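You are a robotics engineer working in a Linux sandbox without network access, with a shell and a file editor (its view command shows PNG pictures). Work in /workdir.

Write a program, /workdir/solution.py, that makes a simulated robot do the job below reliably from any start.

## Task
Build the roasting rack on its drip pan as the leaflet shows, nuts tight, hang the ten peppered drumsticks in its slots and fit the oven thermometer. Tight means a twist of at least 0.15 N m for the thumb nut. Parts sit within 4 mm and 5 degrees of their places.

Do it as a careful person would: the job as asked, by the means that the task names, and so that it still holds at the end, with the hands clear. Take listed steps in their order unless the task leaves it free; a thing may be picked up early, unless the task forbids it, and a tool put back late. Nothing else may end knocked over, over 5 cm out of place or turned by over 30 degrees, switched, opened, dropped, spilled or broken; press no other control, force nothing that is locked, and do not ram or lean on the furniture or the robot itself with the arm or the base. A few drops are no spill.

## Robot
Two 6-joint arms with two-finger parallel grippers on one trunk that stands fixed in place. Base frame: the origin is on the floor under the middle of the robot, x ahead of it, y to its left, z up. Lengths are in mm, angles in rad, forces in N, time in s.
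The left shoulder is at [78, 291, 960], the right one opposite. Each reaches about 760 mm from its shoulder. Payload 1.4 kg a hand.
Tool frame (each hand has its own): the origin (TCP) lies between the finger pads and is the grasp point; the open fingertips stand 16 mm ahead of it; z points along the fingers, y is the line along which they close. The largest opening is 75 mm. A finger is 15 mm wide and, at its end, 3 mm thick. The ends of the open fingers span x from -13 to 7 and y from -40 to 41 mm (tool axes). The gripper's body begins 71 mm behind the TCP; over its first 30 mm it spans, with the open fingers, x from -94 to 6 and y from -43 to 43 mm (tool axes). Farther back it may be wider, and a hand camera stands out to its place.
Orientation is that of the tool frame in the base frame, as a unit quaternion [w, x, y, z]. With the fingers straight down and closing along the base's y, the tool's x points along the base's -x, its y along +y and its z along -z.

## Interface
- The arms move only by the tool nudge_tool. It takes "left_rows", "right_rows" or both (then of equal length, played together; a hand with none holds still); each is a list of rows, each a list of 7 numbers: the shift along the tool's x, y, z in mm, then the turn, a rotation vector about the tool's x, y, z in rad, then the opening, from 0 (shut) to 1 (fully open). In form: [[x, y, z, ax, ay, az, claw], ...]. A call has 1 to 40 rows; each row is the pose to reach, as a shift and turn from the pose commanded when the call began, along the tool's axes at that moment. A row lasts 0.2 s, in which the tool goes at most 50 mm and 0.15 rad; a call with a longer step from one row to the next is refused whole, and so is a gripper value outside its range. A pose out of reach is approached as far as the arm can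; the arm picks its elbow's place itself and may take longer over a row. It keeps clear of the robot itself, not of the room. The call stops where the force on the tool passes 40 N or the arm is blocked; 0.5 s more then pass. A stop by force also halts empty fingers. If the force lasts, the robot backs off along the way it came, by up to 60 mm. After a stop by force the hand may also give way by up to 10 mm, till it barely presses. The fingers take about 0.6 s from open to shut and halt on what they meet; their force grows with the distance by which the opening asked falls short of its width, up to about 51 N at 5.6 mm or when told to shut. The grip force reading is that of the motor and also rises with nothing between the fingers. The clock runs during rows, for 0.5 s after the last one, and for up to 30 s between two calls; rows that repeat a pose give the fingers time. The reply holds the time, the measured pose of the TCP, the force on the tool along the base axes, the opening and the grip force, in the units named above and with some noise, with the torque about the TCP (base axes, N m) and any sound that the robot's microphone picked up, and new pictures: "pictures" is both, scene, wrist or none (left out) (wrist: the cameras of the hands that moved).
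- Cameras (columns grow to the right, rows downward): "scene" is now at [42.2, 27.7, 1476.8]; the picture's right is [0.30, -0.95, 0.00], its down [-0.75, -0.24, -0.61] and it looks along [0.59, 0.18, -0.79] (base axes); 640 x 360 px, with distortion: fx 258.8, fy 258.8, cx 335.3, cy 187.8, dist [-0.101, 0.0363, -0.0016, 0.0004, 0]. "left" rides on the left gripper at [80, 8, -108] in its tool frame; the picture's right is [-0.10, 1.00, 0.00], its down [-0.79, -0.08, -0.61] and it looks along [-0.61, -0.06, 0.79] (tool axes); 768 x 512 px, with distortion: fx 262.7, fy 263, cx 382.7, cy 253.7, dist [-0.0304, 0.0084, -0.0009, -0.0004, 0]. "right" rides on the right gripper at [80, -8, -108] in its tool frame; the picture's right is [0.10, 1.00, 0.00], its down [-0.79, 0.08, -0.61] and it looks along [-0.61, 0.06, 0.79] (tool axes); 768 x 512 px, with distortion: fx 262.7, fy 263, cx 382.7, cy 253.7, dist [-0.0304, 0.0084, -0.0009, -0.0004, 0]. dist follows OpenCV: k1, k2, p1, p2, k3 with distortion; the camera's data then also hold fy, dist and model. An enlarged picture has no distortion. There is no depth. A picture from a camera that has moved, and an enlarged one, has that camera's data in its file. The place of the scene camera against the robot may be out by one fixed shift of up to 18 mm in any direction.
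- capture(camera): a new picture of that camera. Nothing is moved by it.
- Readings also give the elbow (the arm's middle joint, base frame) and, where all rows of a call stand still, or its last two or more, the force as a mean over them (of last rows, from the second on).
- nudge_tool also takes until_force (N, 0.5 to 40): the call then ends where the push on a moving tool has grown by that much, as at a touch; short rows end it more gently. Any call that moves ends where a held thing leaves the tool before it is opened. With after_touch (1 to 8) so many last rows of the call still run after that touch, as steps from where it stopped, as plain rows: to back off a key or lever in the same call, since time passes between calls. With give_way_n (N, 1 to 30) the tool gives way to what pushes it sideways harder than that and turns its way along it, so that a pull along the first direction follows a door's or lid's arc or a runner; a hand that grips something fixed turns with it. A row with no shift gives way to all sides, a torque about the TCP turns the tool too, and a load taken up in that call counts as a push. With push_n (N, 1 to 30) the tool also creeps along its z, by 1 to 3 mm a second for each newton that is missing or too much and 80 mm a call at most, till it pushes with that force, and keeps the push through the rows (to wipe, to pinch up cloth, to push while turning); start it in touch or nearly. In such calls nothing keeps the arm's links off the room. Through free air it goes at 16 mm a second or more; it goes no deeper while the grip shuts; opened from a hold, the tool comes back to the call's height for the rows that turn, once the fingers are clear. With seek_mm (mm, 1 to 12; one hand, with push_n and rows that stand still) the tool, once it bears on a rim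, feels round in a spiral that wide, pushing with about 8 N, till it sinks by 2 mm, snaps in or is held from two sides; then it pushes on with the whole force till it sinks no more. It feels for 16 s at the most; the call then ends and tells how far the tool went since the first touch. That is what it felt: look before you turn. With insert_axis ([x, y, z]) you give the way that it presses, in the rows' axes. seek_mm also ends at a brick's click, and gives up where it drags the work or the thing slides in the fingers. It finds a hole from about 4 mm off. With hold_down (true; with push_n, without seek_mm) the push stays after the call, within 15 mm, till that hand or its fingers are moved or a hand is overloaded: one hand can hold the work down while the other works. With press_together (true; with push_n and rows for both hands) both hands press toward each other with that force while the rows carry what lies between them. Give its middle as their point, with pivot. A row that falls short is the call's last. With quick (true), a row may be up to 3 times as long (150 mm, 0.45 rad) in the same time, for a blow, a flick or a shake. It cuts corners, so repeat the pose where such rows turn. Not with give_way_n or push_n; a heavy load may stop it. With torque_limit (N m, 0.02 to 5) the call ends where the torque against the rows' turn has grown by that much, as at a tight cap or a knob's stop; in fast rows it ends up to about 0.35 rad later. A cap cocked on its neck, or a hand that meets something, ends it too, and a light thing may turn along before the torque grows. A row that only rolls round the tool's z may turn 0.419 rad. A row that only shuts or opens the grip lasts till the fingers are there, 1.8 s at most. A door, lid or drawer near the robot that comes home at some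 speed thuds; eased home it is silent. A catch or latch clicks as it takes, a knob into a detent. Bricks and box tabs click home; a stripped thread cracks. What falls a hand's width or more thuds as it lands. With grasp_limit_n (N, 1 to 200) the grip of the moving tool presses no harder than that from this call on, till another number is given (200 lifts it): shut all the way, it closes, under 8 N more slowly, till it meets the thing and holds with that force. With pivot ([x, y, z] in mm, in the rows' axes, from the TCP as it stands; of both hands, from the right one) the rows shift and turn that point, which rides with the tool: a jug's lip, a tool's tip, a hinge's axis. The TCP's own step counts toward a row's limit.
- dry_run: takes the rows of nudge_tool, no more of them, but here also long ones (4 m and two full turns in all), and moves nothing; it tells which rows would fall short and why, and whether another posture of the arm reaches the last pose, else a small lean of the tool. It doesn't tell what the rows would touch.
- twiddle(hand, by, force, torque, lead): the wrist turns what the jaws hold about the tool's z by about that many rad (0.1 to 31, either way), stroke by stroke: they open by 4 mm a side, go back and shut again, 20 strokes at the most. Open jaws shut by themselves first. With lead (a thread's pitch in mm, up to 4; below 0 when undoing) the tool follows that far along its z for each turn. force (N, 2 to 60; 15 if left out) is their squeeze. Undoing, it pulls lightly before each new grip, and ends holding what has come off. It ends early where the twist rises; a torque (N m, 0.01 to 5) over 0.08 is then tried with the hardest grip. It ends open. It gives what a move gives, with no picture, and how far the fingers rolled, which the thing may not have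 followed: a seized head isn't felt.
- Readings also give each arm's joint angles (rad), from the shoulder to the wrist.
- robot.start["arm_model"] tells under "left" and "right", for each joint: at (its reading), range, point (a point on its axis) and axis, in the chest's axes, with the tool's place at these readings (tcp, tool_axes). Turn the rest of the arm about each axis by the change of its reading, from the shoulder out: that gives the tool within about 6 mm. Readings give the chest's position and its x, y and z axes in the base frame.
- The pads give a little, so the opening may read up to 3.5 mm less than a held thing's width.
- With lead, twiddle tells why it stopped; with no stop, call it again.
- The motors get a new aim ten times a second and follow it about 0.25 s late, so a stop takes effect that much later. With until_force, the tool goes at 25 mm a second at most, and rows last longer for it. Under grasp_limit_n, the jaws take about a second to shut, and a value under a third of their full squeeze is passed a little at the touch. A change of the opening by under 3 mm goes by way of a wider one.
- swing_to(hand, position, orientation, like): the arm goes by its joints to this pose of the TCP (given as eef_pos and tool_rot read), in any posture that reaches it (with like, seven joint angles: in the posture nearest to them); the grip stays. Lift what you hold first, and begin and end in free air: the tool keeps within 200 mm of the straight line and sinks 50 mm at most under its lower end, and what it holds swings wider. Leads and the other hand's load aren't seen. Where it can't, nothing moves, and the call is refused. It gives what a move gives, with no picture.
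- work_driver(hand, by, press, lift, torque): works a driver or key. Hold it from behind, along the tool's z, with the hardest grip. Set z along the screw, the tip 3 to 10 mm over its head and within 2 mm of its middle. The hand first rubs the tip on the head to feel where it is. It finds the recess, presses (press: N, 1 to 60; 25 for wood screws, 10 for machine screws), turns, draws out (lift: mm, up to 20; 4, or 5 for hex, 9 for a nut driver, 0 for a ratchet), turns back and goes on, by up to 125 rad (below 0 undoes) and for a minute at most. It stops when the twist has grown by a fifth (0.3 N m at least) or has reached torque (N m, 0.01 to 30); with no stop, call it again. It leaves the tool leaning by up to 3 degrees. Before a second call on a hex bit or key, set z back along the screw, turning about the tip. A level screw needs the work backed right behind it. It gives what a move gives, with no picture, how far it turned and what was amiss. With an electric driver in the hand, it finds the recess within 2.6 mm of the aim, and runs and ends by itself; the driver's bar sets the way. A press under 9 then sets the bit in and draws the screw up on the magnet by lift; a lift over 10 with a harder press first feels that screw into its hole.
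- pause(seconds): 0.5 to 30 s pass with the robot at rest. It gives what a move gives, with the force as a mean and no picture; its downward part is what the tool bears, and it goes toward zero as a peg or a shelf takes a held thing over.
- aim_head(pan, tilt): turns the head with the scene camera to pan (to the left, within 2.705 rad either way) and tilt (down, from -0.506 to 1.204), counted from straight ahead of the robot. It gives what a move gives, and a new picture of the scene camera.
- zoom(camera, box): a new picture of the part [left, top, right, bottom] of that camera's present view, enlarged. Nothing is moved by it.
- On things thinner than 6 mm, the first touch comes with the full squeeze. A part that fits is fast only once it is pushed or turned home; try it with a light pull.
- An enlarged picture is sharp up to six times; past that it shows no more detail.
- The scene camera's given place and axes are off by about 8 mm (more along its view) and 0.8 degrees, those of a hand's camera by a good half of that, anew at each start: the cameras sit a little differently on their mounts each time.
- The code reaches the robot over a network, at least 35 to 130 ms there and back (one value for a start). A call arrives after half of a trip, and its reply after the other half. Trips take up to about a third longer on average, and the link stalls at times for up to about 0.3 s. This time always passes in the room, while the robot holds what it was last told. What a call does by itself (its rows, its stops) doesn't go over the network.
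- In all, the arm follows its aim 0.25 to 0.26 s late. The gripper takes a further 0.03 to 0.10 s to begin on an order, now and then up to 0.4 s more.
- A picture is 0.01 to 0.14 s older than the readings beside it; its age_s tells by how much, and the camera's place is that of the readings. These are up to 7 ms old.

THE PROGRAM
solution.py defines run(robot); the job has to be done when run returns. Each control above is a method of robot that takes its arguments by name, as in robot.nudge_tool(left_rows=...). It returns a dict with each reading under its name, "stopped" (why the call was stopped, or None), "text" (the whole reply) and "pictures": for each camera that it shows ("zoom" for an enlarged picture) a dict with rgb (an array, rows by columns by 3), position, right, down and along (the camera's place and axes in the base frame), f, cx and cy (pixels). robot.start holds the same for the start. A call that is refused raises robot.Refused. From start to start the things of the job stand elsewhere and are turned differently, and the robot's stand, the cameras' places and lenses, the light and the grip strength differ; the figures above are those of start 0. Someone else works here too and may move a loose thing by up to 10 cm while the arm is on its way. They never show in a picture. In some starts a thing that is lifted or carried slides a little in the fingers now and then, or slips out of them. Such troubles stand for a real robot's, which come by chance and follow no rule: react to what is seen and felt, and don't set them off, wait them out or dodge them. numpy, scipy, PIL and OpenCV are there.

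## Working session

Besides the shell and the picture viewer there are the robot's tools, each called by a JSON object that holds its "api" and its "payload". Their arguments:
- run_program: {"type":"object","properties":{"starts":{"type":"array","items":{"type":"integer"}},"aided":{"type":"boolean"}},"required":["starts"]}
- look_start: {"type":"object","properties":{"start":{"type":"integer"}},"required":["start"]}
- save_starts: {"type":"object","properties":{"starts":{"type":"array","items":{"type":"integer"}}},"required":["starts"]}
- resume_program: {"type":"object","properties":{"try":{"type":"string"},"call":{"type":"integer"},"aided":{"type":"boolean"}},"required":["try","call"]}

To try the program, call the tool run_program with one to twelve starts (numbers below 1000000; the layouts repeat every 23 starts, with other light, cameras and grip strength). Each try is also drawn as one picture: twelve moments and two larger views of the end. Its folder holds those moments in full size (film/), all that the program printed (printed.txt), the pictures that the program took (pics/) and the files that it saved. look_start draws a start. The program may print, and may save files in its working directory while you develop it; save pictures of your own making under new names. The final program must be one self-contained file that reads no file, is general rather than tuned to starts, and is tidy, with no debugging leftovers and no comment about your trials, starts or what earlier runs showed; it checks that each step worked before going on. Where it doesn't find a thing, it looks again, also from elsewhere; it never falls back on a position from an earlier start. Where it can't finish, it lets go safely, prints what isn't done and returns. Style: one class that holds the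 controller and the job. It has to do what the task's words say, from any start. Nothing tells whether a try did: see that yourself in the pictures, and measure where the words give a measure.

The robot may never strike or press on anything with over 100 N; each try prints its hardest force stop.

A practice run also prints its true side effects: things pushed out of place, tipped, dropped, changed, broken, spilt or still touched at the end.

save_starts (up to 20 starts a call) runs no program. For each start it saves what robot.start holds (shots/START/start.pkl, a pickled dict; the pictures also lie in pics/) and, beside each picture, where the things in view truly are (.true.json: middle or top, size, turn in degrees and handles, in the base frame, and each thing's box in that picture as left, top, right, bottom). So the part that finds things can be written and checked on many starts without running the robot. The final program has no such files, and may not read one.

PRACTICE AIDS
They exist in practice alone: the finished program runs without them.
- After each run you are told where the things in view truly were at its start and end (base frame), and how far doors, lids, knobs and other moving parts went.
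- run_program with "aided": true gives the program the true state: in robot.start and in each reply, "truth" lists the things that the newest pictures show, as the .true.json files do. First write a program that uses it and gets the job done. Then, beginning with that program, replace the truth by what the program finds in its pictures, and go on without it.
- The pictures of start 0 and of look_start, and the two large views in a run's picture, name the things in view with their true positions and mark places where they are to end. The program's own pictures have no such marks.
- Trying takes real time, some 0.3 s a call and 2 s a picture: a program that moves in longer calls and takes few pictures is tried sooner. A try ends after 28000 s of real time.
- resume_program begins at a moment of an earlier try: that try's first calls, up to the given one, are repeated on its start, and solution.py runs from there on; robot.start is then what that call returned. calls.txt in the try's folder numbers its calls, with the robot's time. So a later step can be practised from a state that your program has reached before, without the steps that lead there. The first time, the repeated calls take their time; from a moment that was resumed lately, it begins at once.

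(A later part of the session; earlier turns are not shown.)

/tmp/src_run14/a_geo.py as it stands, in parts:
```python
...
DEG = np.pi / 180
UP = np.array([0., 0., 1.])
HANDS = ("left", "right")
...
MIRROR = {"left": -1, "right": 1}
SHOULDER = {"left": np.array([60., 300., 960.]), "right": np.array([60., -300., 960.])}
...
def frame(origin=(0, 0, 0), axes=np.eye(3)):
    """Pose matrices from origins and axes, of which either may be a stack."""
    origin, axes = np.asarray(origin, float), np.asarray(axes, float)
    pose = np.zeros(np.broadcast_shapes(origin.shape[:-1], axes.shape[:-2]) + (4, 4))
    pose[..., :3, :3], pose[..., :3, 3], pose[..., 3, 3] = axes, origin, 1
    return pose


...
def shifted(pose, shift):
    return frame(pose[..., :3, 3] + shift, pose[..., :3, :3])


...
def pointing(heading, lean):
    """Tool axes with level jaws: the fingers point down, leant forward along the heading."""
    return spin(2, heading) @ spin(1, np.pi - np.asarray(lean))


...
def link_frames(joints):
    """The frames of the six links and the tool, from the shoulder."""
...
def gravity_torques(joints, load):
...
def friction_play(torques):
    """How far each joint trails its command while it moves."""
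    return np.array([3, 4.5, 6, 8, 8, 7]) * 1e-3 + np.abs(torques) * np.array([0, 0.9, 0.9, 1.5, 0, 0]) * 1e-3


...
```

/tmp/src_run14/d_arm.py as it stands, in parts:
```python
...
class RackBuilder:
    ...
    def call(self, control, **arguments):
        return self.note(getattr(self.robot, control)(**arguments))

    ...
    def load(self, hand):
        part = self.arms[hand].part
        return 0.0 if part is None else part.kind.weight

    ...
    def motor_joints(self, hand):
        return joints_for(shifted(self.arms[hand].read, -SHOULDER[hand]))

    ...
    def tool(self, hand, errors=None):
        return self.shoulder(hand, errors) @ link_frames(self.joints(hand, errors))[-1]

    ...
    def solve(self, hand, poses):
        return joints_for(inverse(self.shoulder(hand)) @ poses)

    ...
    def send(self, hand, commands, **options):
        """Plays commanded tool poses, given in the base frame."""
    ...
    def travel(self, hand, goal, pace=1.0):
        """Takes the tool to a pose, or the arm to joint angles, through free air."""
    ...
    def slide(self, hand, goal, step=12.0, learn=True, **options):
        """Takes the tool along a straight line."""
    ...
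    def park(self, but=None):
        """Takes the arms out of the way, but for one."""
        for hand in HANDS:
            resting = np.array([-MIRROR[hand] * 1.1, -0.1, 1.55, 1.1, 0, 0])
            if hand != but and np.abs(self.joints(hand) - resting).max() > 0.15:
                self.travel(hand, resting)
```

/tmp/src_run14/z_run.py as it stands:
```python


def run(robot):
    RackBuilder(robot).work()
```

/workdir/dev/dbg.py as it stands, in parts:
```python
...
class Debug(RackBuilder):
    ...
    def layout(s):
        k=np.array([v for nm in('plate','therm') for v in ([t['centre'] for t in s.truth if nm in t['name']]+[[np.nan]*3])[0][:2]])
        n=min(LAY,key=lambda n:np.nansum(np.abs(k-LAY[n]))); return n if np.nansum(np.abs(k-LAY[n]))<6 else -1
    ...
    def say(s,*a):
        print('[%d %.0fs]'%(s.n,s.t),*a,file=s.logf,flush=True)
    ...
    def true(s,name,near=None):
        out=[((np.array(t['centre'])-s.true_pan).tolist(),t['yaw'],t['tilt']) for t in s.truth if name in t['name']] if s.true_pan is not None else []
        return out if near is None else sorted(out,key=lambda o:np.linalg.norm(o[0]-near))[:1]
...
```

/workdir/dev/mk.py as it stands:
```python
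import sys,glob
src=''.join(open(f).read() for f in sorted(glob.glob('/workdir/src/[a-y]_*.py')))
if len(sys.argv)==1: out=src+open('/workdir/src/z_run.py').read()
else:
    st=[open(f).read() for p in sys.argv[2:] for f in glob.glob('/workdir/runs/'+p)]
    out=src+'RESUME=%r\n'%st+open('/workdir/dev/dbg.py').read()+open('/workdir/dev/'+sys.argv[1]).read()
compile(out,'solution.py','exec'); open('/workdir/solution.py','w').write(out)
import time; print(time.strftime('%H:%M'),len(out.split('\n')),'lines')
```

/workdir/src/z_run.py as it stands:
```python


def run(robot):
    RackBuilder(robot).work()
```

```bash
cd /workdir; cat > /tmp/a.py <<'E'
import pickle,numpy as np
np.set_printoptions(precision=1,suppress=True,linewidth=170)
for st in (1,2):
    o=pickle.load(open(f'runs/015_start{st}/out.pkl','rb'))
    for e in o:
        if e[1] in('stair','pause') and e[0]==('left' if st==1 else 'right'): print(st,e[0],e[1],e[2],e[3], e[3]-e[2])
E
python /tmp/a.py
```

```text
1 left stair -20.0 [-13.7  -1.7  -5.9 -20.5 -14.2 -13.9] [ 6.3 18.3 14.1 -0.5  5.8  6.1]
1 left stair -18.5 [-14.1  -0.1  -8.4 -17.6 -13.3 -12.5] [ 4.4 18.4 10.1  0.9  5.2  6. ]
1 left stair -17.0 [-13.1  -1.9  -5.9 -20.8 -11.5 -12. ] [ 3.9 15.1 11.1 -3.8  5.5  5. ]
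1 left stair -15.5 [-13.9  -0.3 -14.1 -11.7 -13.2 -12.4] [ 1.6 15.2  1.4  3.8  2.3  3.1]
1 left stair -14.0 [-12.6  -1.  -13.  -12.8 -10.7 -11.7] [ 1.4 13.   1.   1.2  3.3  2.3]
1 left stair -12.5 [-11.2  -3.8  -8.6 -16.4 -11.6 -14.1] [ 1.3  8.7  3.9 -3.9  0.9 -1.6]
1 left stair -11.0 [-11.   -2.5 -10.4 -15.9 -11.5 -13.9] [ 0.   8.5  0.6 -4.9 -0.5 -2.9]
1 left stair -9.5 [-10.5  -3.1  -8.7 -15.2 -10.6 -13.6] [-1.   6.4  0.8 -5.7 -1.1 -4.1]
1 left stair -8.0 [ -8.8  -2.5  -9.2 -15.4  -9.7 -12.2] [-0.8  5.5 -1.2 -7.4 -1.7 -4.2]
1 left stair -6.5 [ -9.4  -0.3 -12.3 -11.7 -10.3  -8.7] [-2.9  6.2 -5.8 -5.2 -3.8 -2.2]
1 left stair -5.0 [ -8.8  -1.  -11.7  -9.4 -10.1 -10.8] [-3.8  4.  -6.7 -4.4 -5.1 -5.8]
1 left stair -3.5 [ -8.   -0.9  -4.2 -10.3  -9.4  -8.8] [-4.5  2.6 -0.7 -6.8 -5.9 -5.3]
1 left stair -2.0 [-6.3 -1.6 -3.3 -6.7 -6.8 -5.7] [-4.3  0.4 -1.3 -4.7 -4.8 -3.7]
1 left stair -0.5 [-6.  -2.1  0.3 -5.6 -7.4 -5.3] [-5.5 -1.6  0.8 -5.1 -6.9 -4.8]
1 left stair 1.0 [-5.7 -2.4 -0.1 -4.9 -7.3 -5.2] [-6.7 -3.4 -1.1 -5.9 -8.3 -6.2]
1 left stair 2.5 [-5.4 -2.2  0.5 -5.6 -7.2 -4.9] [-7.9 -4.7 -2.  -8.1 -9.7 -7.4]
1 left stair 4.0 [-1.9 -2.7  2.1 -0.3 -5.7 -2.4] [-5.9 -6.7 -1.9 -4.3 -9.7 -6.4]
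1 left stair 5.5 [-1.4 -2.7  2.2 -0.3 -5.4 -1.9] [ -6.9  -8.2  -3.3  -5.8 -10.9  -7.4]
1 left stair 7.0 [-0.1  0.   3.8  4.  -3.6  2.2] [ -7.1  -7.   -3.2  -3.  -10.6  -4.8]
1 left stair 8.5 [ 0.4  0.2  3.1  5.1 -5.2  3.1] [ -8.1  -8.3  -5.4  -3.4 -13.7  -5.4]
1 left stair 10.0 [ 1.7  2.1  6.1 12.5 -2.7  5.1] [ -8.3  -7.9  -3.9   2.5 -12.7  -4.9]
1 left stair 11.5 [ 4.4  4.   3.5 15.4 -1.5  5. ] [ -7.1  -7.5  -8.    3.9 -13.   -6.5]
1 left stair 13.0 [ 7.9  4.6  4.3 14.8  4.9  8.8] [-5.1 -8.4 -8.7  1.8 -8.1 -4.2]
1 left stair 14.5 [ 9.1  4.3  9.  14.6  4.7 10. ] [ -5.4 -10.2  -5.5   0.1  -9.8  -4.5]
1 left stair 16.0 [ 8.6  2.6 11.9 11.4  3.5  7.9] [ -7.4 -13.4  -4.1  -4.6 -12.5  -8.1]
1 left stair 17.5 [11.6  5.9 14.9 13.1  6.9  9.5] [ -5.9 -11.6  -2.6  -4.4 -10.6  -8. ]
1 left stair 19.0 [12.5  9.3 14.2 15.4  5.6 14.6] [ -6.5  -9.7  -4.8  -3.6 -13.4  -4.4]
1 left stair 20.5 [16.   9.2 20.6 15.8 12.5 13.9] [ -4.5 -11.3   0.1  -4.7  -8.   -6.6]
1 left stair 19.0 [16.5  9.7 20.7 15.2 12.7 14.3] [-2.5 -9.3  1.7 -3.8 -6.3 -4.7]
1 left stair 17.5 [15.9 10.3 20.6 15.2 12.3 13.3] [-1.6 -7.2  3.1 -2.3 -5.2 -4.2]
1 left stair 16.0 [14.   9.4 21.5 14.8 12.  14. ] [-2.  -6.6  5.5 -1.2 -4.  -2. ]
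1 left stair 14.5 [13.4 10.  19.8 15.9 11.8 13.5] [-1.1 -4.5  5.3  1.4 -2.7 -1. ]
1 left stair 13.0 [12.6 11.1 15.2 11.  11.3 13.4] [-0.4 -1.9  2.2 -2.  -1.7  0.4]
1 left stair 11.5 [12.2 11.4 13.1 12.7 11.1 13. ] [ 0.7 -0.1  1.6  1.2 -0.4  1.5]
1 left stair 10.0 [11.9  9.8 15.1  3.9 10.8 13.3] [ 1.9 -0.2  5.1 -6.1  0.8  3.3]
1 left stair 8.5 [11.1  9.2 14.9  4.8 10.4 12.6] [ 2.6  0.7  6.4 -3.7  1.9  4.1]
1 left stair 7.0 [11.1 11.3 10.1  6.9 12.3 12.2] [ 4.1  4.3  3.1 -0.1  5.3  5.2]
1 left stair 5.5 [ 9.7 11.4  9.8  7.2 12.1 12.8] [4.2 5.9 4.3 1.7 6.6 7.3]
1 left stair 4.0 [ 6.4  9.5  9.4 -2.5  6.   5.7] [ 2.4  5.5  5.4 -6.5  2.   1.7]
1 left stair 2.5 [ 5.   9.7  9.2 -2.3  5.8  6.3] [ 2.5  7.2  6.7 -4.8  3.3  3.8]
1 left stair 1.0 [ 2.4 11.8  0.9  3.   6.9  5.9] [ 1.4 10.8 -0.1  2.   5.9  4.9]
1 left stair -0.5 [-0.   8.6  4.4 -3.   3.6  2.4] [ 0.5  9.1  4.9 -2.5  4.1  2.9]
1 left stair -2.0 [-2.1  8.7  3.2 -2.5  4.5  0.1] [-0.1 10.7  5.2 -0.5  6.5  2.1]
1 left stair -3.5 [-4.2  9.7  1.7 -1.4  1.6 -1.2] [-0.7 13.2  5.2  2.1  5.1  2.3]
1 left stair -5.0 [-5.8  8.4  1.1 -3.1 -2.  -1.3] [-0.8 13.4  6.1  1.9  3.   3.7]
1 left stair -6.5 [-6.   9.  -2.3 -2.1 -2.7 -1.3] [ 0.5 15.5  4.2  4.4  3.8  5.2]
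1 left stair -8.0 [-5.3  7.1 -0.1 -9.8 -0.7 -2.5] [ 2.7 15.1  7.9 -1.8  7.3  5.5]
1 left stair -9.5 [-5.7  9.  -5.9 -5.8 -0.9 -2.9] [ 3.8 18.5  3.6  3.7  8.6  6.6]
1 left stair -11.0 [ -7.    3.5  -2.9 -11.8  -1.8  -3.3] [ 4.  14.5  8.1 -0.8  9.2  7.7]
1 left stair -12.5 [-9.3  4.3 -7.9 -9.9 -1.7 -5.6] [ 3.2 16.8  4.6  2.6 10.8  6.9]
1 left stair -14.0 [-10.1   2.6  -7.3 -13.1  -3.1  -5.4] [ 3.9 16.6  6.7  0.9 10.9  8.6]
1 left stair -15.5 [-11.4   3.4  -9.3 -12.3  -1.9  -7. ] [ 4.1 18.9  6.2  3.2 13.6  8.5]
1 left stair -17.0 [-12.9   1.9  -9.8 -12.3  -3.8 -10. ] [ 4.1 18.9  7.2  4.7 13.2  7. ]
1 left stair -18.5 [-15.3  -4.5  -9.  -18.2  -8.4 -10.5] [ 3.2 14.   9.5  0.3 10.1  8. ]
1 left stair -20.0 [-15.3  -4.5  -9.8 -17.4  -8.4 -10.5] [ 4.7 15.5 10.2  2.6 11.6  9.5]
1 left pause -20.0 [-15.8  -3.9 -13.6 -14.8  -8.5 -10.4] [ 4.2 16.1  6.4  5.2 11.5  9.6]
2 right stair -20.0 [-11.5  -2.2  -5.6 -21.3  -9.4 -11. ] [ 8.5 17.8 14.4 -1.3 10.6  9. ]
2 right stair -18.5 [-12.   -4.5  -5.9 -20.7  -9.3 -11.3] [ 6.5 14.  12.6 -2.2  9.2  7.2]
2 right stair -17.0 [-12.   -7.2  -4.  -22.3  -9.   -9.6] [ 5.   9.8 13.  -5.3  8.   7.4]
2 right stair -15.5 [-11.   -5.4  -8.7 -17.2  -9.  -10.3] [ 4.5 10.1  6.8 -1.7  6.5  5.2]
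2 right stair -14.0 [-11.5  -5.7  -8.3 -17.2  -9.2 -10.9] [ 2.5  8.3  5.7 -3.2  4.8  3.1]
2 right stair -12.5 [-12.4  -5.8  -7.7 -17.7 -11.4 -11.4] [ 0.1  6.7  4.8 -5.2  1.1  1.1]
2 right stair -11.0 [-10.7  -6.   -7.  -18.6 -10.9  -9.8] [ 0.3  5.   4.  -7.6  0.1  1.2]
2 right stair -9.5 [-10.   -6.5  -5.1 -18.3 -11.2 -10.6] [-0.5  3.   4.4 -8.8 -1.7 -1.1]
2 right stair -8.0 [ -7.2  -6.2  -5.9 -15.8  -8.7  -9.9] [ 0.8  1.8  2.1 -7.8 -0.7 -1.9]
2 right stair -6.5 [ -8.4  -5.2  -6.2 -14.4 -11.2 -10.9] [-1.9  1.3  0.3 -7.9 -4.7 -4.4]
2 right stair -5.0 [ -8.2  -5.4  -4.3 -16.1 -11.2 -10.7] [ -3.2  -0.4   0.7 -11.1  -6.2  -5.7]
2 right stair -3.5 [ -4.3  -6.2  -1.4 -17.   -3.2  -1. ] [ -0.8  -2.7   2.1 -13.5   0.3   2.5]
2 right stair -2.0 [ -4.3  -5.8  -1.  -16.1  -5.4  -0.9] [ -2.3  -3.8   1.  -14.1  -3.4   1.1]
2 right stair -0.5 [-3.9 -5.5 -0.5 -6.3 -4.5 -3.3] [-3.4 -5.  -0.  -5.8 -4.  -2.8]
2 right stair 1.0 [-3.9 -5.  -0.1 -5.4 -6.6 -3.1] [-4.9 -6.  -1.1 -6.4 -7.6 -4.1]
2 right stair 2.5 [ 0.1 -6.1  1.3 -6.  -4.  -2.5] [-2.4 -8.6 -1.2 -8.5 -6.5 -5. ]
2 right stair 4.0 [ 0.7 -6.2  4.4 -5.2 -3.9 -0.8] [ -3.3 -10.2   0.4  -9.2  -7.9  -4.8]
2 right stair 5.5 [ 2.9 -4.7  8.1 -4.8 -3.7  2.1] [ -2.6 -10.2   2.6 -10.3  -9.2  -3.4]
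2 right stair 7.0 [ 1.4 -5.2 13.3 -5.6 -1.8  5.7] [ -5.6 -12.2   6.3 -12.6  -8.8  -1.3]
2 right stair 8.5 [ 4.5 -3.7 10.7 -2.8 -1.6  5.7] [ -4.  -12.2   2.2 -11.3 -10.1  -2.8]
2 right stair 10.0 [ 5.7 -0.6 13.7  2.9 -2.4  7. ] [ -4.3 -10.6   3.7  -7.1 -12.4  -3. ]
2 right stair 11.5 [ 5.9 -0.3 13.6  2.6 -2.3  7.2] [ -5.6 -11.8   2.1  -8.9 -13.8  -4.3]
2 right stair 13.0 [ 8.1  6.2 10.5  5.9  3.4  6.5] [-4.9 -6.8 -2.5 -7.1 -9.6 -6.5]
2 right stair 14.5 [12.   5.3 10.9  5.8  4.   7.6] [ -2.5  -9.2  -3.6  -8.7 -10.5  -6.9]
2 right stair 16.0 [12.7  9.5 13.8  6.   4.2 14.6] [ -3.3  -6.5  -2.2 -10.  -11.8  -1.4]
2 right stair 17.5 [13.4  9.8 16.3  5.3  6.1 14.9] [ -4.1  -7.7  -1.2 -12.2 -11.4  -2.6]
2 right stair 19.0 [14.9 11.5 14.4  8.  10.1 14.2] [ -4.1  -7.5  -4.6 -11.   -8.9  -4.8]
2 right stair 20.5 [14.5 10.8 18.6  8.6  9.5 13.4] [ -6.   -9.7  -1.9 -11.9 -11.   -7.1]
2 right stair 19.0 [15.5 15.5 17.  13.5  8.7 13.6] [ -3.5  -3.5  -2.   -5.5 -10.3  -5.4]
2 right stair 17.5 [14.3 15.2 18.1 12.2  9.1 18.1] [-3.2 -2.3  0.6 -5.3 -8.4  0.6]
2 right stair 16.0 [14.5 14.9 17.7 12.8  9.1 18.3] [-1.5 -1.1  1.7 -3.2 -6.9  2.3]
2 right stair 14.5 [13.8 13.4 18.7 11.5  9.2 17.8] [-0.7 -1.1  4.2 -3.  -5.3  3.3]
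2 right stair 13.0 [12.9 15.7 15.3 15.  11.  17.9] [-0.1  2.7  2.3  2.  -2.   4.9]
2 right stair 11.5 [11.9 15.4  9.5 15.1  9.3 16.3] [ 0.4  3.9 -2.   3.6 -2.2  4.8]
2 right stair 10.0 [10.4 16.2  8.2 15.7  9.3 17.7] [ 0.4  6.2 -1.8  5.7 -0.7  7.7]
2 right stair 8.5 [10.4 15.7  7.6 15.6  8.5  9.2] [ 1.9  7.2 -0.9  7.1  0.   0.7]
2 right stair 7.0 [ 9.9 15.8  8.  15.   8.7 11.6] [2.9 8.8 1.  8.  1.7 4.6]
2 right stair 5.5 [ 8.8 14.4  7.1  7.4  9.4 10.1] [3.3 8.9 1.6 1.9 3.9 4.6]
2 right stair 4.0 [ 7.3 14.6  7.4  7.   7.1  8.9] [ 3.3 10.6  3.4  3.   3.1  4.9]
2 right stair 2.5 [ 6.2 15.   4.7  9.4  9.1 10.4] [ 3.7 12.5  2.2  6.9  6.6  7.9]
2 right stair 1.0 [ 6.2 15.1  5.1  9.1  9.1 10.4] [ 5.2 14.1  4.1  8.1  8.1  9.4]
2 right stair -0.5 [ 4.7 13.5  6.7  7.1  4.4  5.4] [ 5.2 14.   7.2  7.6  4.9  5.9]
2 right stair -2.0 [ 2.8 14.1 -0.1  5.7  4.9  4.3] [ 4.8 16.1  1.9  7.7  6.9  6.3]
2 right stair -3.5 [ 2.6 14.4  0.3  5.   4.8  4.1] [ 6.1 17.9  3.8  8.5  8.3  7.6]
2 right stair -5.0 [ 0.7 11.1  2.1 -3.5  5.5  4.6] [ 5.7 16.1  7.1  1.5 10.5  9.6]
2 right stair -6.5 [-2.4 12.1  1.3 -3.3  2.4  0.4] [ 4.1 18.6  7.8  3.2  8.9  6.9]
2 right stair -8.0 [-2.5  5.8  2.2 -5.6  2.9 -1.7] [ 5.5 13.8 10.2  2.4 10.9  6.3]
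2 right stair -9.5 [-3.7  7.8 -1.4 -2.   0.4 -2.8] [ 5.8 17.3  8.1  7.5  9.9  6.7]
2 right stair -11.0 [-3.9  2.   0.9 -6.5  0.9 -3.6] [ 7.1 13.  11.9  4.5 11.9  7.4]
2 right stair -12.5 [-7.7  2.2 -3.1 -6.4 -3.6 -6.3] [ 4.8 14.7  9.4  6.1  8.9  6.2]
2 right stair -14.0 [ -8.3   0.1  -3.8  -9.1  -3.9 -10.6] [ 5.7 14.1 10.2  4.9 10.1  3.4]
2 right stair -15.5 [-9.2  0.  -4.1 -8.8 -3.8 -8.6] [ 6.3 15.5 11.4  6.7 11.7  6.9]
2 right stair -17.0 [-12.6  -3.9  -3.2 -15.8  -9.9 -11.4] [ 4.4 13.1 13.8  1.2  7.1  5.6]
2 right stair -18.5 [-14.3  -3.2  -6.7 -12.8  -8.1 -10.5] [ 4.2 15.3 11.8  5.7 10.4  8. ]
2 right stair -20.0 [-15.4  -3.4 -11.3 -13.6 -10.5 -14.9] [ 4.6 16.6  8.7  6.4  9.5  5.1]
2 right pause -20.0 [-16.2  -4.3 -11.9 -14.  -10.5 -15.4] [ 3.8 15.7  8.1  6.   9.5  4.6]
```

```bash
cd /workdir; cat > dev/x8.py <<'E'
def cmd(s,h,qs,**k):
    return s.send(h,list(shifted(link_frames(np.array(qs))[-1],SHOULDER[h])),**k)
def experiment(s):
    n=s.layout(); out=[]
    for h in HANDS:
        pose=s.tool(h); pose[2,3]=max(pose[2,3],1005); s.slide(h,pose,step=30)
    s.park()
    h,pose='left',frame((450,60,970),pointing(-30*DEG,30*DEG))
    s.travel(h,shifted(pose,60*UP)); s.slide(h,pose); q0=s.solve(h,pose)
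    up=s.solve(h,shifted(pose,8*UP))-q0; sign=np.where(np.abs(up)>1e-4,-np.sign(up),1)
    back=-sign*np.maximum(np.abs(up),0.008); play=friction_play(gravity_torques(q0,0)); off=sign*play
    def swing(q):
        p=shifted(link_frames(q)[-1],SHOULDER[h]); sg=MIRROR[h]
        s.call('swing_to',hand=h,position=p[:3,3].tolist(),like=[float(v) for v in [sg*q[0],q[1],0,q[2],q[3],sg*q[4]+np.pi/2,sg*q[5]]],orientation=np.roll(Rotation.from_matrix(p[:3,:3]).as_quat(),1).tolist()); s.arms[h].command=p
    for mode in {1:('n1','n10'),2:('swing','force'),0:('n3','ramp')}[n%3]:
        tips=[]
        for k in range(14):
            b=q0+back-off
            if mode[0]=='n': cmd(s,h,[b,b]+[q0+off]*int(mode[1:]))
            elif mode=='swing': cmd(s,h,[b,b]); swing(q0+off)
            elif mode=='force': cmd(s,h,[b,b]); cmd(s,h,[q0+off],until_force=35)
            elif mode=='ramp': cmd(s,h,[b,b]+[q0+off+back*x for x in np.linspace(1,0,9)])
            tip=link_frames(s.motor_joints(h))[-1][:3,3]-link_frames(q0)[-1][:3,3]; tips.append(tip)
            s.say(mode,k,tip,(s.motor_joints(h)-q0)*1e3)
        s.say(mode,'mean',np.mean(tips,0).round(2).tolist(),'sd',np.std(tips,0).round(2).tolist())
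E
cd dev; python mk.py x8.py; cd ..; python - <<'E'
import re,numpy as np
for st in (1,2,3):
    L=[l for l in open(f'/workdir/runs/015_start{st}/log.txt') if 'tip' in l]
    for h in('left','right'):
        T=np.array([[float(v) for v in re.findall(r'tip \[(.*)\]',l)[0].split()] for l in L if h in l]); k=np.array([int(l.split()[4]) for l in L if h in l])
        print(st,h,'first',T[k==0].mean(0).round(1),'rms first',np.sqrt((T[k==0]**2).mean(0)).round(1),'rms later',np.sqrt((T[k>0]**2).mean(0)).round(1))
E
```

```text
01:15 2067 lines
1 left first [ 0.7 -0.   1. ] rms first [0.7 0.6 1.2] rms later [0.6 0.5 2.3]
1 right first [ 0.5  0.  -0.5] rms first [1.1 1.1 1.1] rms later [1.  0.9 1.4]
2 left first [ 0.6 -0.8  1.2] rms first [0.6 0.8 1.9] rms later [0.5 0.6 1.5]
2 right first [0.6 0.4 0.9] rms first [0.7 0.8 1.1] rms later [1.1 1.1 2. ]
3 left first [ 0.4 -0.2  0.5] rms first [0.8 0.6 1.1] rms later [0.4 0.8 1.4]
3 right first [0.8 0.9 0.2] rms first [0.9 0.9 0.6] rms later [0.4 0.4 1.2]
```

{"api": "run_program", "payload": {"starts": [1,2,3], "aided": true}}

```text
start 1: the program ran to its end; ended at 75 s after 34 calls; force stops 0; side effects: none; picture: runs/016_start1/film.png
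truly, at the start (base frame, mm): rack leg middle [405.0, -305.0, 833.0], turned -90.0 degrees; rack leg middle [405.0, -370.0, 833.0], turned -90.0 degrees; rack leg middle [470.0, -305.0, 833.0], turned -90.0 degrees; rack leg middle [470.0, -370.0, 833.0], turned -90.0 degrees; slotted plate middle [440.0, 395.0, 777.0], turned -90.0 degrees; chicken drumstick middle [299.0, 231.0, 766.0], turned 94.0 degrees; chicken drumstick middle [374.0, 231.0, 766.0], turned 87.0 degrees; chicken drumstick middle [438.0, 231.0, 766.0], turned 92.0 degrees; chicken drumstick middle [512.0, 231.0, 766.0], turned 86.0 degrees; chicken drumstick middle [575.0, 231.0, 766.0], turned 93.0 degrees; chicken drumstick middle [300.0, -171.0, 766.0], turned -92.0 degrees; chicken drumstick middle [374.0, -171.0, 766.0], turned -86.0 degrees; chicken drumstick middle [437.0, -171.0, 766.0], turned -93.0 degrees; chicken drumstick middle [512.0, -171.0, 766.0], turned -87.0 degrees; chicken drumstick middle [575.0, -171.0, 766.0], turned -94.0 degrees; oven thermometer middle [609.0, -346.0, 762.0], turned 93.0 degrees
truly, at the end (base frame, mm): rack leg middle [405.0, -305.0, 833.0], turned -90.0 degrees; rack leg middle [405.0, -370.0, 833.0], turned -90.0 degrees; rack leg middle [470.0, -305.0, 833.0], turned -90.0 degrees; rack leg middle [470.0, -370.0, 833.0], turned -90.0 degrees; slotted plate middle [440.0, 395.0, 777.0], turned -90.0 degrees; chicken drumstick middle [299.0, 231.0, 766.0], turned 94.0 degrees; chicken drumstick middle [374.0, 231.0, 766.0], turned 87.0 degrees; chicken drumstick middle [438.0, 231.0, 766.0], turned 92.0 degrees; chicken drumstick middle [512.0, 231.0, 766.0], turned 86.0 degrees; chicken drumstick middle [575.0, 231.0, 766.0], turned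 93.0 degrees; chicken drumstick middle [300.0, -171.0, 766.0], turned -92.0 degrees; chicken drumstick middle [374.0, -171.0, 766.0], turned -86.0 degrees; chicken drumstick middle [437.0, -171.0, 766.0], turned -93.0 degrees; chicken drumstick middle [512.0, -171.0, 766.0], turned -87.0 degrees; chicken drumstick middle [575.0, -171.0, 766.0], turned -94.0 degrees; oven thermometer middle [609.0, -346.0, 762.0], turned 93.0 degrees

start 2: the program ran to its end; ended at 66 s after 62 calls; force stops 0; side effects: none; picture: runs/016_start2/film.png
truly, at the start (base frame, mm): rack leg middle [405.0, -205.0, 833.0], turned -90.0 degrees; rack leg middle [405.0, -270.0, 833.0], turned -90.0 degrees; rack leg middle [470.0, -205.0, 833.0], turned -90.0 degrees; rack leg middle [470.0, -270.0, 833.0], turned -90.0 degrees; slotted plate middle [440.0, 495.0, 777.0], turned -90.0 degrees; chicken drumstick middle [298.0, 331.0, 766.0], turned 94.0 degrees; chicken drumstick middle [373.0, 331.0, 766.0], turned 87.0 degrees; chicken drumstick middle [438.0, 331.0, 766.0], turned 92.0 degrees; chicken drumstick middle [512.0, 331.0, 766.0], turned 86.0 degrees; chicken drumstick middle [575.0, 331.0, 766.0], turned 93.0 degrees; chicken drumstick middle [300.0, -71.0, 766.0], turned -92.0 degrees; chicken drumstick middle [374.0, -71.0, 766.0], turned -86.0 degrees; chicken drumstick middle [437.0, -71.0, 766.0], turned -93.0 degrees; chicken drumstick middle [512.0, -71.0, 766.0], turned -87.0 degrees; chicken drumstick middle [575.0, -71.0, 766.0], turned -94.0 degrees; oven thermometer middle [635.0, -196.0, 758.0], turned -168.0 degrees
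truly, at the end (base frame, mm): rack leg middle [405.0, -205.0, 833.0], turned -90.0 degrees; rack leg middle [405.0, -270.0, 833.0], turned -90.0 degrees; rack leg middle [470.0, -205.0, 833.0], turned -90.0 degrees; rack leg middle [470.0, -270.0, 833.0], turned -90.0 degrees; slotted plate middle [440.0, 495.0, 777.0], turned -90.0 degrees; chicken drumstick middle [298.0, 331.0, 766.0], turned 94.0 degrees; chicken drumstick middle [373.0, 331.0, 766.0], turned 87.0 degrees; chicken drumstick middle [438.0, 331.0, 766.0], turned 92.0 degrees; chicken drumstick middle [512.0, 331.0, 766.0], turned 86.0 degrees; chicken drumstick middle [575.0, 331.0, 766.0], turned 93.0 degrees; chicken drumstick middle [300.0, -71.0, 766.0], turned -92.0 degrees; chicken drumstick middle [374.0, -71.0, 766.0], turned -86.0 degrees; chicken drumstick middle [437.0, -71.0, 766.0], turned -93.0 degrees; chicken drumstick middle [512.0, -71.0, 766.0], turned -87.0 degrees; chicken drumstick middle [575.0, -71.0, 766.0], turned -94.0 degrees; oven thermometer middle [635.0, -196.0, 758.0], turned -168.0 degrees

start 3: the program ran to its end; ended at 79 s after 34 calls; force stops 0; side effects: none; picture: runs/016_start3/film.png
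truly, at the start (base frame, mm): rack leg middle [405.0, -305.0, 833.0], turned -90.0 degrees; rack leg middle [405.0, -370.0, 833.0], turned -90.0 degrees; rack leg middle [470.0, -305.0, 833.0], turned -90.0 degrees; rack leg middle [470.0, -370.0, 833.0], turned -90.0 degrees; slotted plate middle [440.0, 395.0, 777.0], turned -90.0 degrees; chicken drumstick middle [299.0, 231.0, 766.0], turned 94.0 degrees; chicken drumstick middle [374.0, 231.0, 766.0], turned 87.0 degrees; chicken drumstick middle [438.0, 231.0, 766.0], turned 92.0 degrees; chicken drumstick middle [512.0, 231.0, 766.0], turned 86.0 degrees; chicken drumstick middle [575.0, 231.0, 766.0], turned 93.0 degrees; chicken drumstick middle [300.0, -171.0, 766.0], turned -92.0 degrees; chicken drumstick middle [374.0, -171.0, 766.0], turned -86.0 degrees; chicken drumstick middle [437.0, -171.0, 766.0], turned -93.0 degrees; chicken drumstick middle [512.0, -171.0, 766.0], turned -87.0 degrees; chicken drumstick middle [575.0, -171.0, 766.0], turned -94.0 degrees; oven thermometer middle [619.0, -311.0, 758.0], turned 84.0 degrees
truly, at the end (base frame, mm): rack leg middle [405.0, -305.0, 833.0], turned -90.0 degrees; rack leg middle [405.0, -370.0, 833.0], turned -90.0 degrees; rack leg middle [470.0, -305.0, 833.0], turned -90.0 degrees; rack leg middle [470.0, -370.0, 833.0], turned -90.0 degrees; slotted plate middle [440.0, 395.0, 777.0], turned -90.0 degrees; chicken drumstick middle [299.0, 231.0, 766.0], turned 94.0 degrees; chicken drumstick middle [374.0, 231.0, 766.0], turned 87.0 degrees; chicken drumstick middle [438.0, 231.0, 766.0], turned 92.0 degrees; chicken drumstick middle [512.0, 231.0, 766.0], turned 86.0 degrees; chicken drumstick middle [575.0, 231.0, 766.0], turned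 93.0 degrees; chicken drumstick middle [300.0, -171.0, 766.0], turned -92.0 degrees; chicken drumstick middle [374.0, -171.0, 766.0], turned -86.0 degrees; chicken drumstick middle [437.0, -171.0, 766.0], turned -93.0 degrees; chicken drumstick middle [512.0, -171.0, 766.0], turned -87.0 degrees; chicken drumstick middle [575.0, -171.0, 766.0], turned -94.0 degrees; oven thermometer middle [619.0, -311.0, 758.0], turned 84.0 degrees
```

```bash
cd /workdir; grep -h mean runs/016_start*/log.txt; grep -h -E "swing [0-5] |n10 [0-4] |force [0-4] " runs/016_start*/log.txt
```

```text
[20 33s] n1 mean [-0.24, -0.45, -1.97] sd [0.57, 0.51, 0.97]
[34 75s] n10 mean [-0.68, -0.22, -1.56] sd [0.57, 0.4, 1.36]
[34 41s] swing mean [-0.63, -0.12, -3.12] sd [0.3, 0.33, 0.96]
[62 66s] force mean [-0.73, -0.04, -3.44] sd [0.52, 0.5, 0.94]
[20 39s] n3 mean [-0.46, 0.13, -2.53] sd [0.5, 0.34, 1.31]
[34 79s] ramp mean [-0.68, 0.53, -1.89] sd [0.26, 0.23, 0.6]
[21 36s] n10 0 [-1.6 -0.1 -3.4] [-1.   4.2  4.3  1.5  3.1  1.5]
[22 39s] n10 1 [-0.6  0.2 -1.1] [-1.2  4.2 -3.8  6.6 -1.1  5. ]
[23 42s] n10 2 [ 0.1 -0.4 -1. ] [-1.2  3.6 -2.   0.9 -1.4  1.1]
[24 45s] n10 3 [-1.2  0.4 -3.4] [1.3 4.  4.7 0.7 6.1 3.1]
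[25 48s] n10 4 [ 0.1 -0.4 -1.1] [-0.4  3.4 -1.1 -0.   1.9  5.1]
[8 18s] swing 0 [-1.   0.1 -1.8] [-0.6 -0.   5.9 -2.1  1.3  1. ]
[10 20s] swing 1 [-0.1  0.1 -2.1] [ 0.6  3.1  2.7 -2.   1.9  2. ]
[12 21s] swing 2 [-0.4  0.1 -2.4] [-0.9  0.9  7.4 -5.8 -1.2  1.5]
[14 23s] swing 3 [-0.7  0.2 -3.1] [-1.1  5.9  1.   2.2 -1.6  0.7]
[16 25s] swing 4 [-0.4  0.1 -3.4] [-0.9  7.2  0.4  1.6 -1.6  0.9]
[18 27s] swing 5 [-0.9 -0.2 -2.8] [-1.9  7.9 -3.6  6.9 -1.   1.7]
[36 43s] force 0 [ 0.   0.  -2.3] [-0.1  6.6 -2.4  2.6  0.7  3.2]
[38 45s] force 1 [-0.7  0.2 -3. ] [-0.5  3.3  5.2 -2.1  0.5  3.3]
[40 46s] force 2 [-0.7  0.2 -4.2] [  0.    1.   14.  -11.2   1.6   1.6]
[42 48s] force 3 [-0.6  0.7 -2.8] [ 0.1  5.1  0.9  3.1 -1.1  1.7]
[44 50s] force 4 [-0.4  0.5 -3.9] [-0.3  4.5  6.8 -4.2 -2.3 -0.3]
```

```bash
cd /workdir; for s in 29 32; do echo == $s; awk '/STEP plate/{p=1} /CHECKPOINT/{p=0} p' runs/014_start$s/log.txt | cut -c1-170 | head -48; done; grep -h -B7 -A3 "fitted drumstick" runs/014_start26/log.txt | cut -c1-230 | head -60
```

```text
== 29
[147 260s] STEP plate (0, 0, 907.0)
[150 269s] PICK left plate [ -0.8 361.9 763.6] t0 y80 at 16.0 d6 h-44 l20 r0 -> [  0.   0. 907.] t0 h-45 l20 r0
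[152 273s]   look left 230 0.71 [ 1.5 -0.1  2.6] [-1.2 -0.1  0.4]
[153 273s]   close True [ -0.8 361.9 763.7] t0 y129
[159 281s]   settle left 4 3.06
[161 284s]   picked True left [ -1.1 363.3 829.7] F [ 0.6  0.2 -6. ] w 22.0
[163 289s]   plate 100 0.90 [ -2.4   0.8 933.7] [ 0.2 -0.2 -0.6] moved [-0.6 -0.1 -7.2] [ 0.4 -0.2 -0.5]
[167 293s]   settle left 3 0.59
[168 295s]   lower 1.8 [ -1.3  -1.8 924.8] F [10.1 -6.7  2. ]
[169 295s]   plate 101 0.89 [ -0.9  -1.6 922.9] [-0.8  0.1 -0.1] moved [ 0.4  0.2 -0.1] [ 0.  -0.   0.1]
[174 300s]   settle left 4 1.57
[175 302s]   lower -0.1 [ -0.3  -1.2 922.9] F [0.9 0.3 1.2]
[176 309s]   stir [ -0.6  -3.9 919.9] F [-7.9  7.6 -6.9]
[177 310s]   lower -2.9 [  1.2  -0.7 920.1] F [ 9.1 -7.4  0.4]
[178 310s]   plate 94 0.89 [  0.5  -0.9 922.9] [-0.5 -0.7 -0.7] moved [-0.7 -0.2 -0.1] [-0.   0.  -0.4]
[183 316s]   settle left 4 3.66
[184 317s]   lower 2.9 [ -1.6   0.1 925.9] F [ 4.8 -4.5  0.6]
[185 324s]   stir [ -2.7   1.6 924.1] F [ 6.5 -3.7 -0.3]
[186 326s]   lower 0.4 [ -3.7   1.2 923.4] F [2.1 0.1 2.2]
[187 326s]   plate 94 0.86 [ -3.3   1.5 922.9] [-0.4  0.4  0.4] moved [ 0.4  0.3 -0.1] [0.  0.  0.2]
[192 331s]   settle left 4 1.32
[193 333s]   lower -1.9 [  1.9  -0.3 921.1] F [ 0.4 -0.7 -0.1]
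[194 340s]   stir [  0.2   0.2 923.1] F [ 2.6 -5.1 -2.9]
[195 341s]   lower -7.7 [ -0.3   0.  915.3] F [ 3.8 -3.1  0.8]
[196 343s]   lower 1.1 [  0.5  -3.9 908.1] F [ 6.2 -5.   7.1]
[203 353s]   fitted plate scene 211 0.93 [  0.   -0.5 906.5] off [ 0.  -0.5 -0.5] [-0. -0. -0.] TRUE [([1.0, 0.0, 919.0], -90.0, 0)]
== 32
[160 280s] STEP plate (0, 0, 907.0)
[163 288s] PICK left plate [ -0.9 362.3 763.5] t0 y90 at 16.0 d6 h0 l30 r0 -> [  0.   0. 907.] t0 h0 l29 r0
[165 292s]   look left 192 0.70 [-0.4 -3.   1.8] [-1.  -0.1  0.2]
[166 292s]   close True [ -0.6 362.3 763.5] t0 y140
[170 299s]   picked True left [ -4.4 363.1 827.2] F [-0.1 -0.2 -6.7] w 22.0
[172 303s]   plate 95 0.89 [ -1.2   0.2 939.5] [ 0.4 -0.2 -0.8] moved [ 3.   1.9 -1.5] [ 0.8 -0.5 -0.2]
[177 308s]   settle left 4 1.79
[178 310s]   lower 1.2 [  0.    0.8 924.2] F [ 7.3 -5.2  0.5]
[179 310s]   plate 104 0.92 [  0.9   1.1 923. ] [-0.2 -0.2 -0.2] moved [ 0.9  0.2 -0. ] [ 0. -0. -0.]
[184 315s]   settle left 4 0.97
[185 317s]   lower -1.0 [  0.5   1.2 922. ] F [-3.8  1.6 -5.6]
[186 324s]   stir [  1.8  -1.4 920.4] F [-11.7   9.6  -7.3]
[187 325s]   lower -2.4 [  2.2   0.3 920.6] F [ 2.  -1.6 -3.1]
[188 325s]   plate 95 0.85 [ -0.5  -0.8 922.8] [-0.1 -0.  -0.1] moved [-2.7 -1.1 -0.2] [ 0.   0.  -0.2]
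[193 331s]   settle left 4 1.38
[194 333s]   lower 0.0 [  0.4   0.  923. ] F [ 8.4 -5.4 -0.1]
[195 340s]   stir [  0.6  -0.2 923.5] F [ 9.5 -7.1 -1.1]
[196 341s]   lower -1.5 [  1.7  -0.2 921.5] F [-0.4  0.3  1. ]
[197 341s]   plate 102 0.90 [  2.8   1.1 922.8] [-0.4 -0.3 -0. ] moved [ 1.1  1.2 -0.2] [0.  0.1 0.2]
[202 347s]   settle left 4 2.19
[203 349s]   lower -0.0 [  0.2  -1.1 923. ] F [ 7.  -6.4  0.2]
[204 356s]   stir [ -0.3  -0.5 921.7] F [ 2.2 -1.6 -3.5]
[205 357s]   lower -3.8 [  0.5  -0.1 919.2] F [ 0.3 -0.4 -0.8]
[206 359s]   lower 0.5 [  3.9  -0.5 907.5] F [ 5.4 -5.4  6.1]
[213 370s]   fitted plate scene 209 0.92 [  0.   -0.2 905.6] off [ 0.  -0.2 -1.4] [-0.1 -0.2 -0. ] TRUE [([1.0, 0.0, 919.0], -90.0, 0)]
[301 505s]   close True [-143.   229.9  768.4] t94 y-87
[306 511s]   settle left 3 1.22
[308 518s]   picked True left [-143.4  220.8  928.8] F [ 0.2 -1.1 -4.3] w 26.2
[310 521s]   look left 117 0.68 [-0.4 -0.   1.2] [-0.  -0.1 -0.1]
[311 521s]   hold 91 0.65 [ 0.5 -0.4  1.4] [-0.2  7.6  0.7] w 26.2 tilt 7.8
[315 528s]   lower 0.9 [107.9  44.  907.9] F [14.7 -5.1  2.4]
[319 531s]   look left 125 0.73 [0.5 0.2 0.4] [-0.1  0.   0.2]
[320 531s]   fitted drumstick left 66 0.57 [105.7  48.7 907.6] off [-2.3  4.2  0.6] [  0.4  -1.  -12.7] TRUE [([107.0, 48.0, 858.0], -60.0, 0)]
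[324 538s]   fitted drumstick scene 34 0.76 [104.9  46.  907. ] off [-3.1  1.5 -0. ] [-0.2 -0.5 -4. ] TRUE [([107.0, 48.0, 858.0], -60.0, 0)]
[324 538s] RECOVER <run_path>.Trouble: a drumstick sits 3.4 mm off its place ['insist', 'fit', 'fit', 'hang_drumstick', 'confirm']
[324 538s] STEP drumstick (np.float64(108.0), 44.5, 907.0)
[324 538s] RECOVER <run_path>.Trouble: no drumstick is within reach ['insist', 'fit', 'fit', 'hang_drumstick', 'bring', 'next_move', 'clearing_move']
```

```bash
cd /workdir; for s in runs/014_start*; do awk '/STEP drum/{p=1} p' $s/log.txt | grep -E "PICK|hold|lower|fitted" | cut -c1-200 | head -14; done; python - <<'E'
import json
print(json.load(open('/workdir/shots/1/pics/000_scene.true.json')).keys())
for t in json.load(open('/workdir/shots/1/pics/000_scene.true.json'))['things'][4:7]: print(t)
E
```

```text
[291 519s] PICK left drumstick [-143.9  228.4  768.2] t92 y-86 at 8.0 d8 h-86 l27 r0 -> [108.  44. 907.] t0 h-59 l29 r0
[294 524s] PICK left drumstick [ -4.  228.4 768.1] t92 y-88 at 8.0 d8 h-88 l27 r0 -> [108.  44. 907.] t0 h-59 l29 r0
[306 543s]   hold 89 0.63 [-0.  -0.8  1. ] [0.9 8.  2.5] w 26.1 tilt 8.2
[315 556s]   lower -0.1 [109.   43.5 906.9] F [-2.   1.  -0.1]
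[320 560s]   fitted drumstick left 74 0.61 [107.8  51.4 907.6] off [-0.2  6.9  0.6] [  0.3  -0.7 -12.7] TRUE [([108.0, 50.0, 858.0], -59.0, 0)]
[324 567s]   fitted drumstick scene 45 0.90 [106.7  49.  907. ] off [-1.3  4.5  0. ] [-0.4 -0.3 -0.2] TRUE [([108.0, 50.0, 858.0], -59.0, 0)]
[298 500s] PICK left drumstick [-143.7  230.2  768.2] t93 y-87 at 8.0 d8 h-86 l27 r0 -> [108.  44. 907.] t0 h-59 l29 r0
[311 521s]   hold 91 0.65 [ 0.5 -0.4  1.4] [-0.2  7.6  0.7] w 26.2 tilt 7.8
[315 528s]   lower 0.9 [107.9  44.  907.9] F [14.7 -5.1  2.4]
[320 531s]   fitted drumstick left 66 0.57 [105.7  48.7 907.6] off [-2.3  4.2  0.6] [  0.4  -1.  -12.7] TRUE [([107.0, 48.0, 858.0], -60.0, 0)]
[324 538s]   fitted drumstick scene 34 0.76 [104.9  46.  907. ] off [-3.1  1.5 -0. ] [-0.2 -0.5 -4. ] TRUE [([107.0, 48.0, 858.0], -60.0, 0)]
[214 371s] PICK left drumstick [-144.3  229.6  768.1] t93 y-86 at 8.0 d8 h-86 l27 r0 -> [108.  44. 907.] t0 h-52 l40 r0
[225 391s]   hold 76 0.52 [-0.6 -0.3 -1.6] [-0.2  4.5  0.6] w 25.9 tilt 4.7
[229 398s]   lower 3.0 [109.1  44.2 910. ] F [ 7.3 -2.5  1.7]
[234 402s]   fitted drumstick left 76 0.63 [109.5  43.8 905.8] off [ 1.5 -0.7 -1.2] [-1.1 -1.9 15.9] TRUE [([110.0, 45.0, 858.0], -51.0, 0)]
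[234 402s] PICK left drumstick [-65.7 229.7 768.1] t92 y-94 at 8.0 d8 h-93 l27 r0 -> [ 54.  44. 907.] t0 h-59 l29 r0
[246 422s]   hold 95 0.67 [-0.7 -0.6 -1.2] [ 1.  15.5  2. ] w 26.2 tilt 15.5
[256 436s]   lower 2.8 [ 54.2  43.8 909.8] F [15.3 -4.7  2.7]
[261 440s]   fitted drumstick left 68 0.56 [ 51.6  52.5 908. ] off [-2.4  8.   1. ] [  0.2  -1.  -18.1] TRUE [([53.0, 51.0, 858.0], -60.0, 0)]
[265 448s]   fitted drumstick scene 38 0.76 [ 51.   49.5 907. ] off [-3.  5. -0.] [-0.5 -0.5 -3.4] TRUE [([53.0, 51.0, 858.0], -60.0, 0)]
dict_keys(['time_s', 'things'])
{'name': 'slotted plate', 'centre': [440.0, 395.0, 777.0], 'size': [140.0, 316.0, 30.0], 'yaw': -90.0, 'tilt': 0, 'foot_top_z': [762.0, 792.0], 'box': [204, 138, 268, 218]}
{'name': 'chicken drumstick', 'centre': [299.0, 231.0, 766.0], 'size': [37.0, 46.0, 130.0], 'yaw': 94.0, 'tilt': 93, 'foot_top_z': [744.0, 789.0], 'box': [252, 208, 294, 223]}
{'name': 'chicken drumstick', 'centre': [374.0, 231.0, 766.0], 'size': [37.0, 46.0, 130.0], 'yaw': 87.0, 'tilt': 93, 'foot_top_z': [744.0, 789.0], 'box': [258, 186, 298, 202]}
```

```bash
cd /workdir/dev; cat t31.py t40.py; grep -n -E "STEP nut|  hold" ../runs/014_start{24,28,29,35}/log.txt | awk -F: '{print $1,$3}' | grep -A2 "STEP nut" | cut -c1-120 | head -30
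```

```text
from load import *
run=sys.argv[1]; ims=[]
for a in sys.argv[3:]:
    if ':' in a: run,a=a.split(':')
    im=drawn(V(run,int(a))); k=min(640/im.shape[1],427/im.shape[0]); im=cv2.resize(im,None,fx=k,fy=k,interpolation=cv2.INTER_AREA)
    ims.append(cv2.copyMakeBorder(im,0,427,0,640,0)[:427,:640])
c=int(sys.argv[2])
while len(ims)%c: ims.append(ims[0]*0)
cv2.imwrite('/tmp/a.png',np.vstack([np.hstack(ims[i:i+c]) for i in range(0,len(ims),c)])[...,::-1])
from load import *
ims=[]
for a in sys.argv[1:]:
    run,n,cx,cy=a.split(':'); v=V('014_start'+run,int(n)); c=np.array([float(cx),float(cy),SOCKET_TOP])
    u=project(v,c[None])[0]; k=6; r=40
    M=np.array([[k,0,-k*(u[0]-r)],[0,k,-k*(u[1]-r*0.8)]]); im=cv2.warpAffine(v.image,M,(2*r*k,2*r*k),flags=cv2.INTER_CUBIC)
    w=Record(image=im,focal=v.focal*k,centre=M[:,:2]@v.centre+M[:,2],pose=v.pose)
    im=np.clip(im*1.6,0,255).astype(np.uint8)
    dots(w,rectangle_edges(c,(10.5,10.5),2),1,(0,255,0),im,10); dots(w,rectangle_edges(c,(6.4,6.4),2),1,(255,0,0),im,10)
    for name,p in v.extra: dots(w,edges_at(p,LEG.outline(placed(inverse(p),[v.pose[:3,3]])[0],1.0)),1,(255,0,255),im,10)
    cv2.putText(im,a,(5,20),0,0.7,(0,255,0),2); ims.append(im)
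while len(ims)%4: ims.append(ims[0]*0)
cv2.imwrite('/tmp/a.png',np.vstack([np.hstack(ims[i:i+4]) for i in range(0,len(ims),4)])[...,::-1])
../runs/014_start24/log.txt [186 328s] STEP nut (np.float64(143.0), np.float64(45.0), 907.0)
../runs/014_start24/log.txt [220 388s]   hold 62 0.76 [ 1.5  0.2 -2.7] [-2.8 -0.5 -3.5] w 22.0 tilt 0.8
../runs/014_start24/log.txt [228 402s]   hold 55 0.67 [-0.4 -0.   0.5] [ 0.  -0.3 -0.1] w 21.8 tilt 0.3
--
../runs/014_start28/log.txt [222 370s] STEP nut (np.float64(143.0), np.float64(45.0), 907.0)
../runs/014_start28/log.txt [243 400s]   hold 65 0.81 [-0.1  0.4  3.9] [ 0.9 -1.1  1. ] w 21.2 tilt 1.6
../runs/014_start28/log.txt [250 413s]   hold 61 0.84 [ 0.2  0.2 -0.3] [-0.1  0.1  0.3] w 21.2 tilt 0.4
--
../runs/014_start28/log.txt [287 491s] STEP nut (np.float64(143.0), np.float64(45.0), 907.0)
../runs/014_start28/log.txt [299 512s]   hold 61 0.82 [-2.5  0.5  4.6] [ 1.9 -1.4  2.7] w 21.4 tilt 2.0
../runs/014_start28/log.txt [306 526s]   hold 58 0.78 [-0. -0. -0.] [-0.   0.1  0. ] w 21.4 tilt 1.1
--
../runs/014_start29/log.txt [204 354s] STEP nut (np.float64(-143.0), np.float64(-45.0), 907.0)
../runs/014_start29/log.txt [226 389s]   hold 56 0.79 [-0.3  0.1  2.5] [-0.1 -0.3  0. ] w 21.8 tilt 1.1
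../runs/014_start35/log.txt [50 101s]   hold 60 0.74 [-1.   0.8  1.6] [-0.2 -0.5  0.2] w 11.3 tilt 0.1
--
../runs/014_start35/log.txt [229 370s] STEP nut (np.float64(143.0), np.float64(45.0), 907.0)
../runs/014_start35/log.txt [259 426s]   hold 58 0.74 [ 2.4 -0.6 -1.4] [ 0.6 -1.3  0. ] w 21.2 tilt 0.8
../runs/014_start35/log.txt [269 442s]   hold 62 0.78 [-0.4  0.2  0.6] [-0.  -0.   0.1] w 21.2 tilt 0.8
../runs/014_start35/log.txt [299 500s] STEP nut (np.float64(143.0), np.float64(45.0), 907.0)
../runs/014_start35/log.txt [310 524s] STEP nut (np.float64(143.0), np.float64(45.0), 907.0)
../runs/014_start35/log.txt [318 546s] STEP nut (np.float64(143.0), np.float64(45.0), 907.0)
../runs/014_start35/log.txt [327 568s] STEP nut (np.float64(143.0), np.float64(45.0), 907.0)
```

```bash
cd /workdir/dev; python t31.py 014_start24 3 220 014_start28:243 299 014_start29:226 014_start35:259 269
```

```text
(no output)
```

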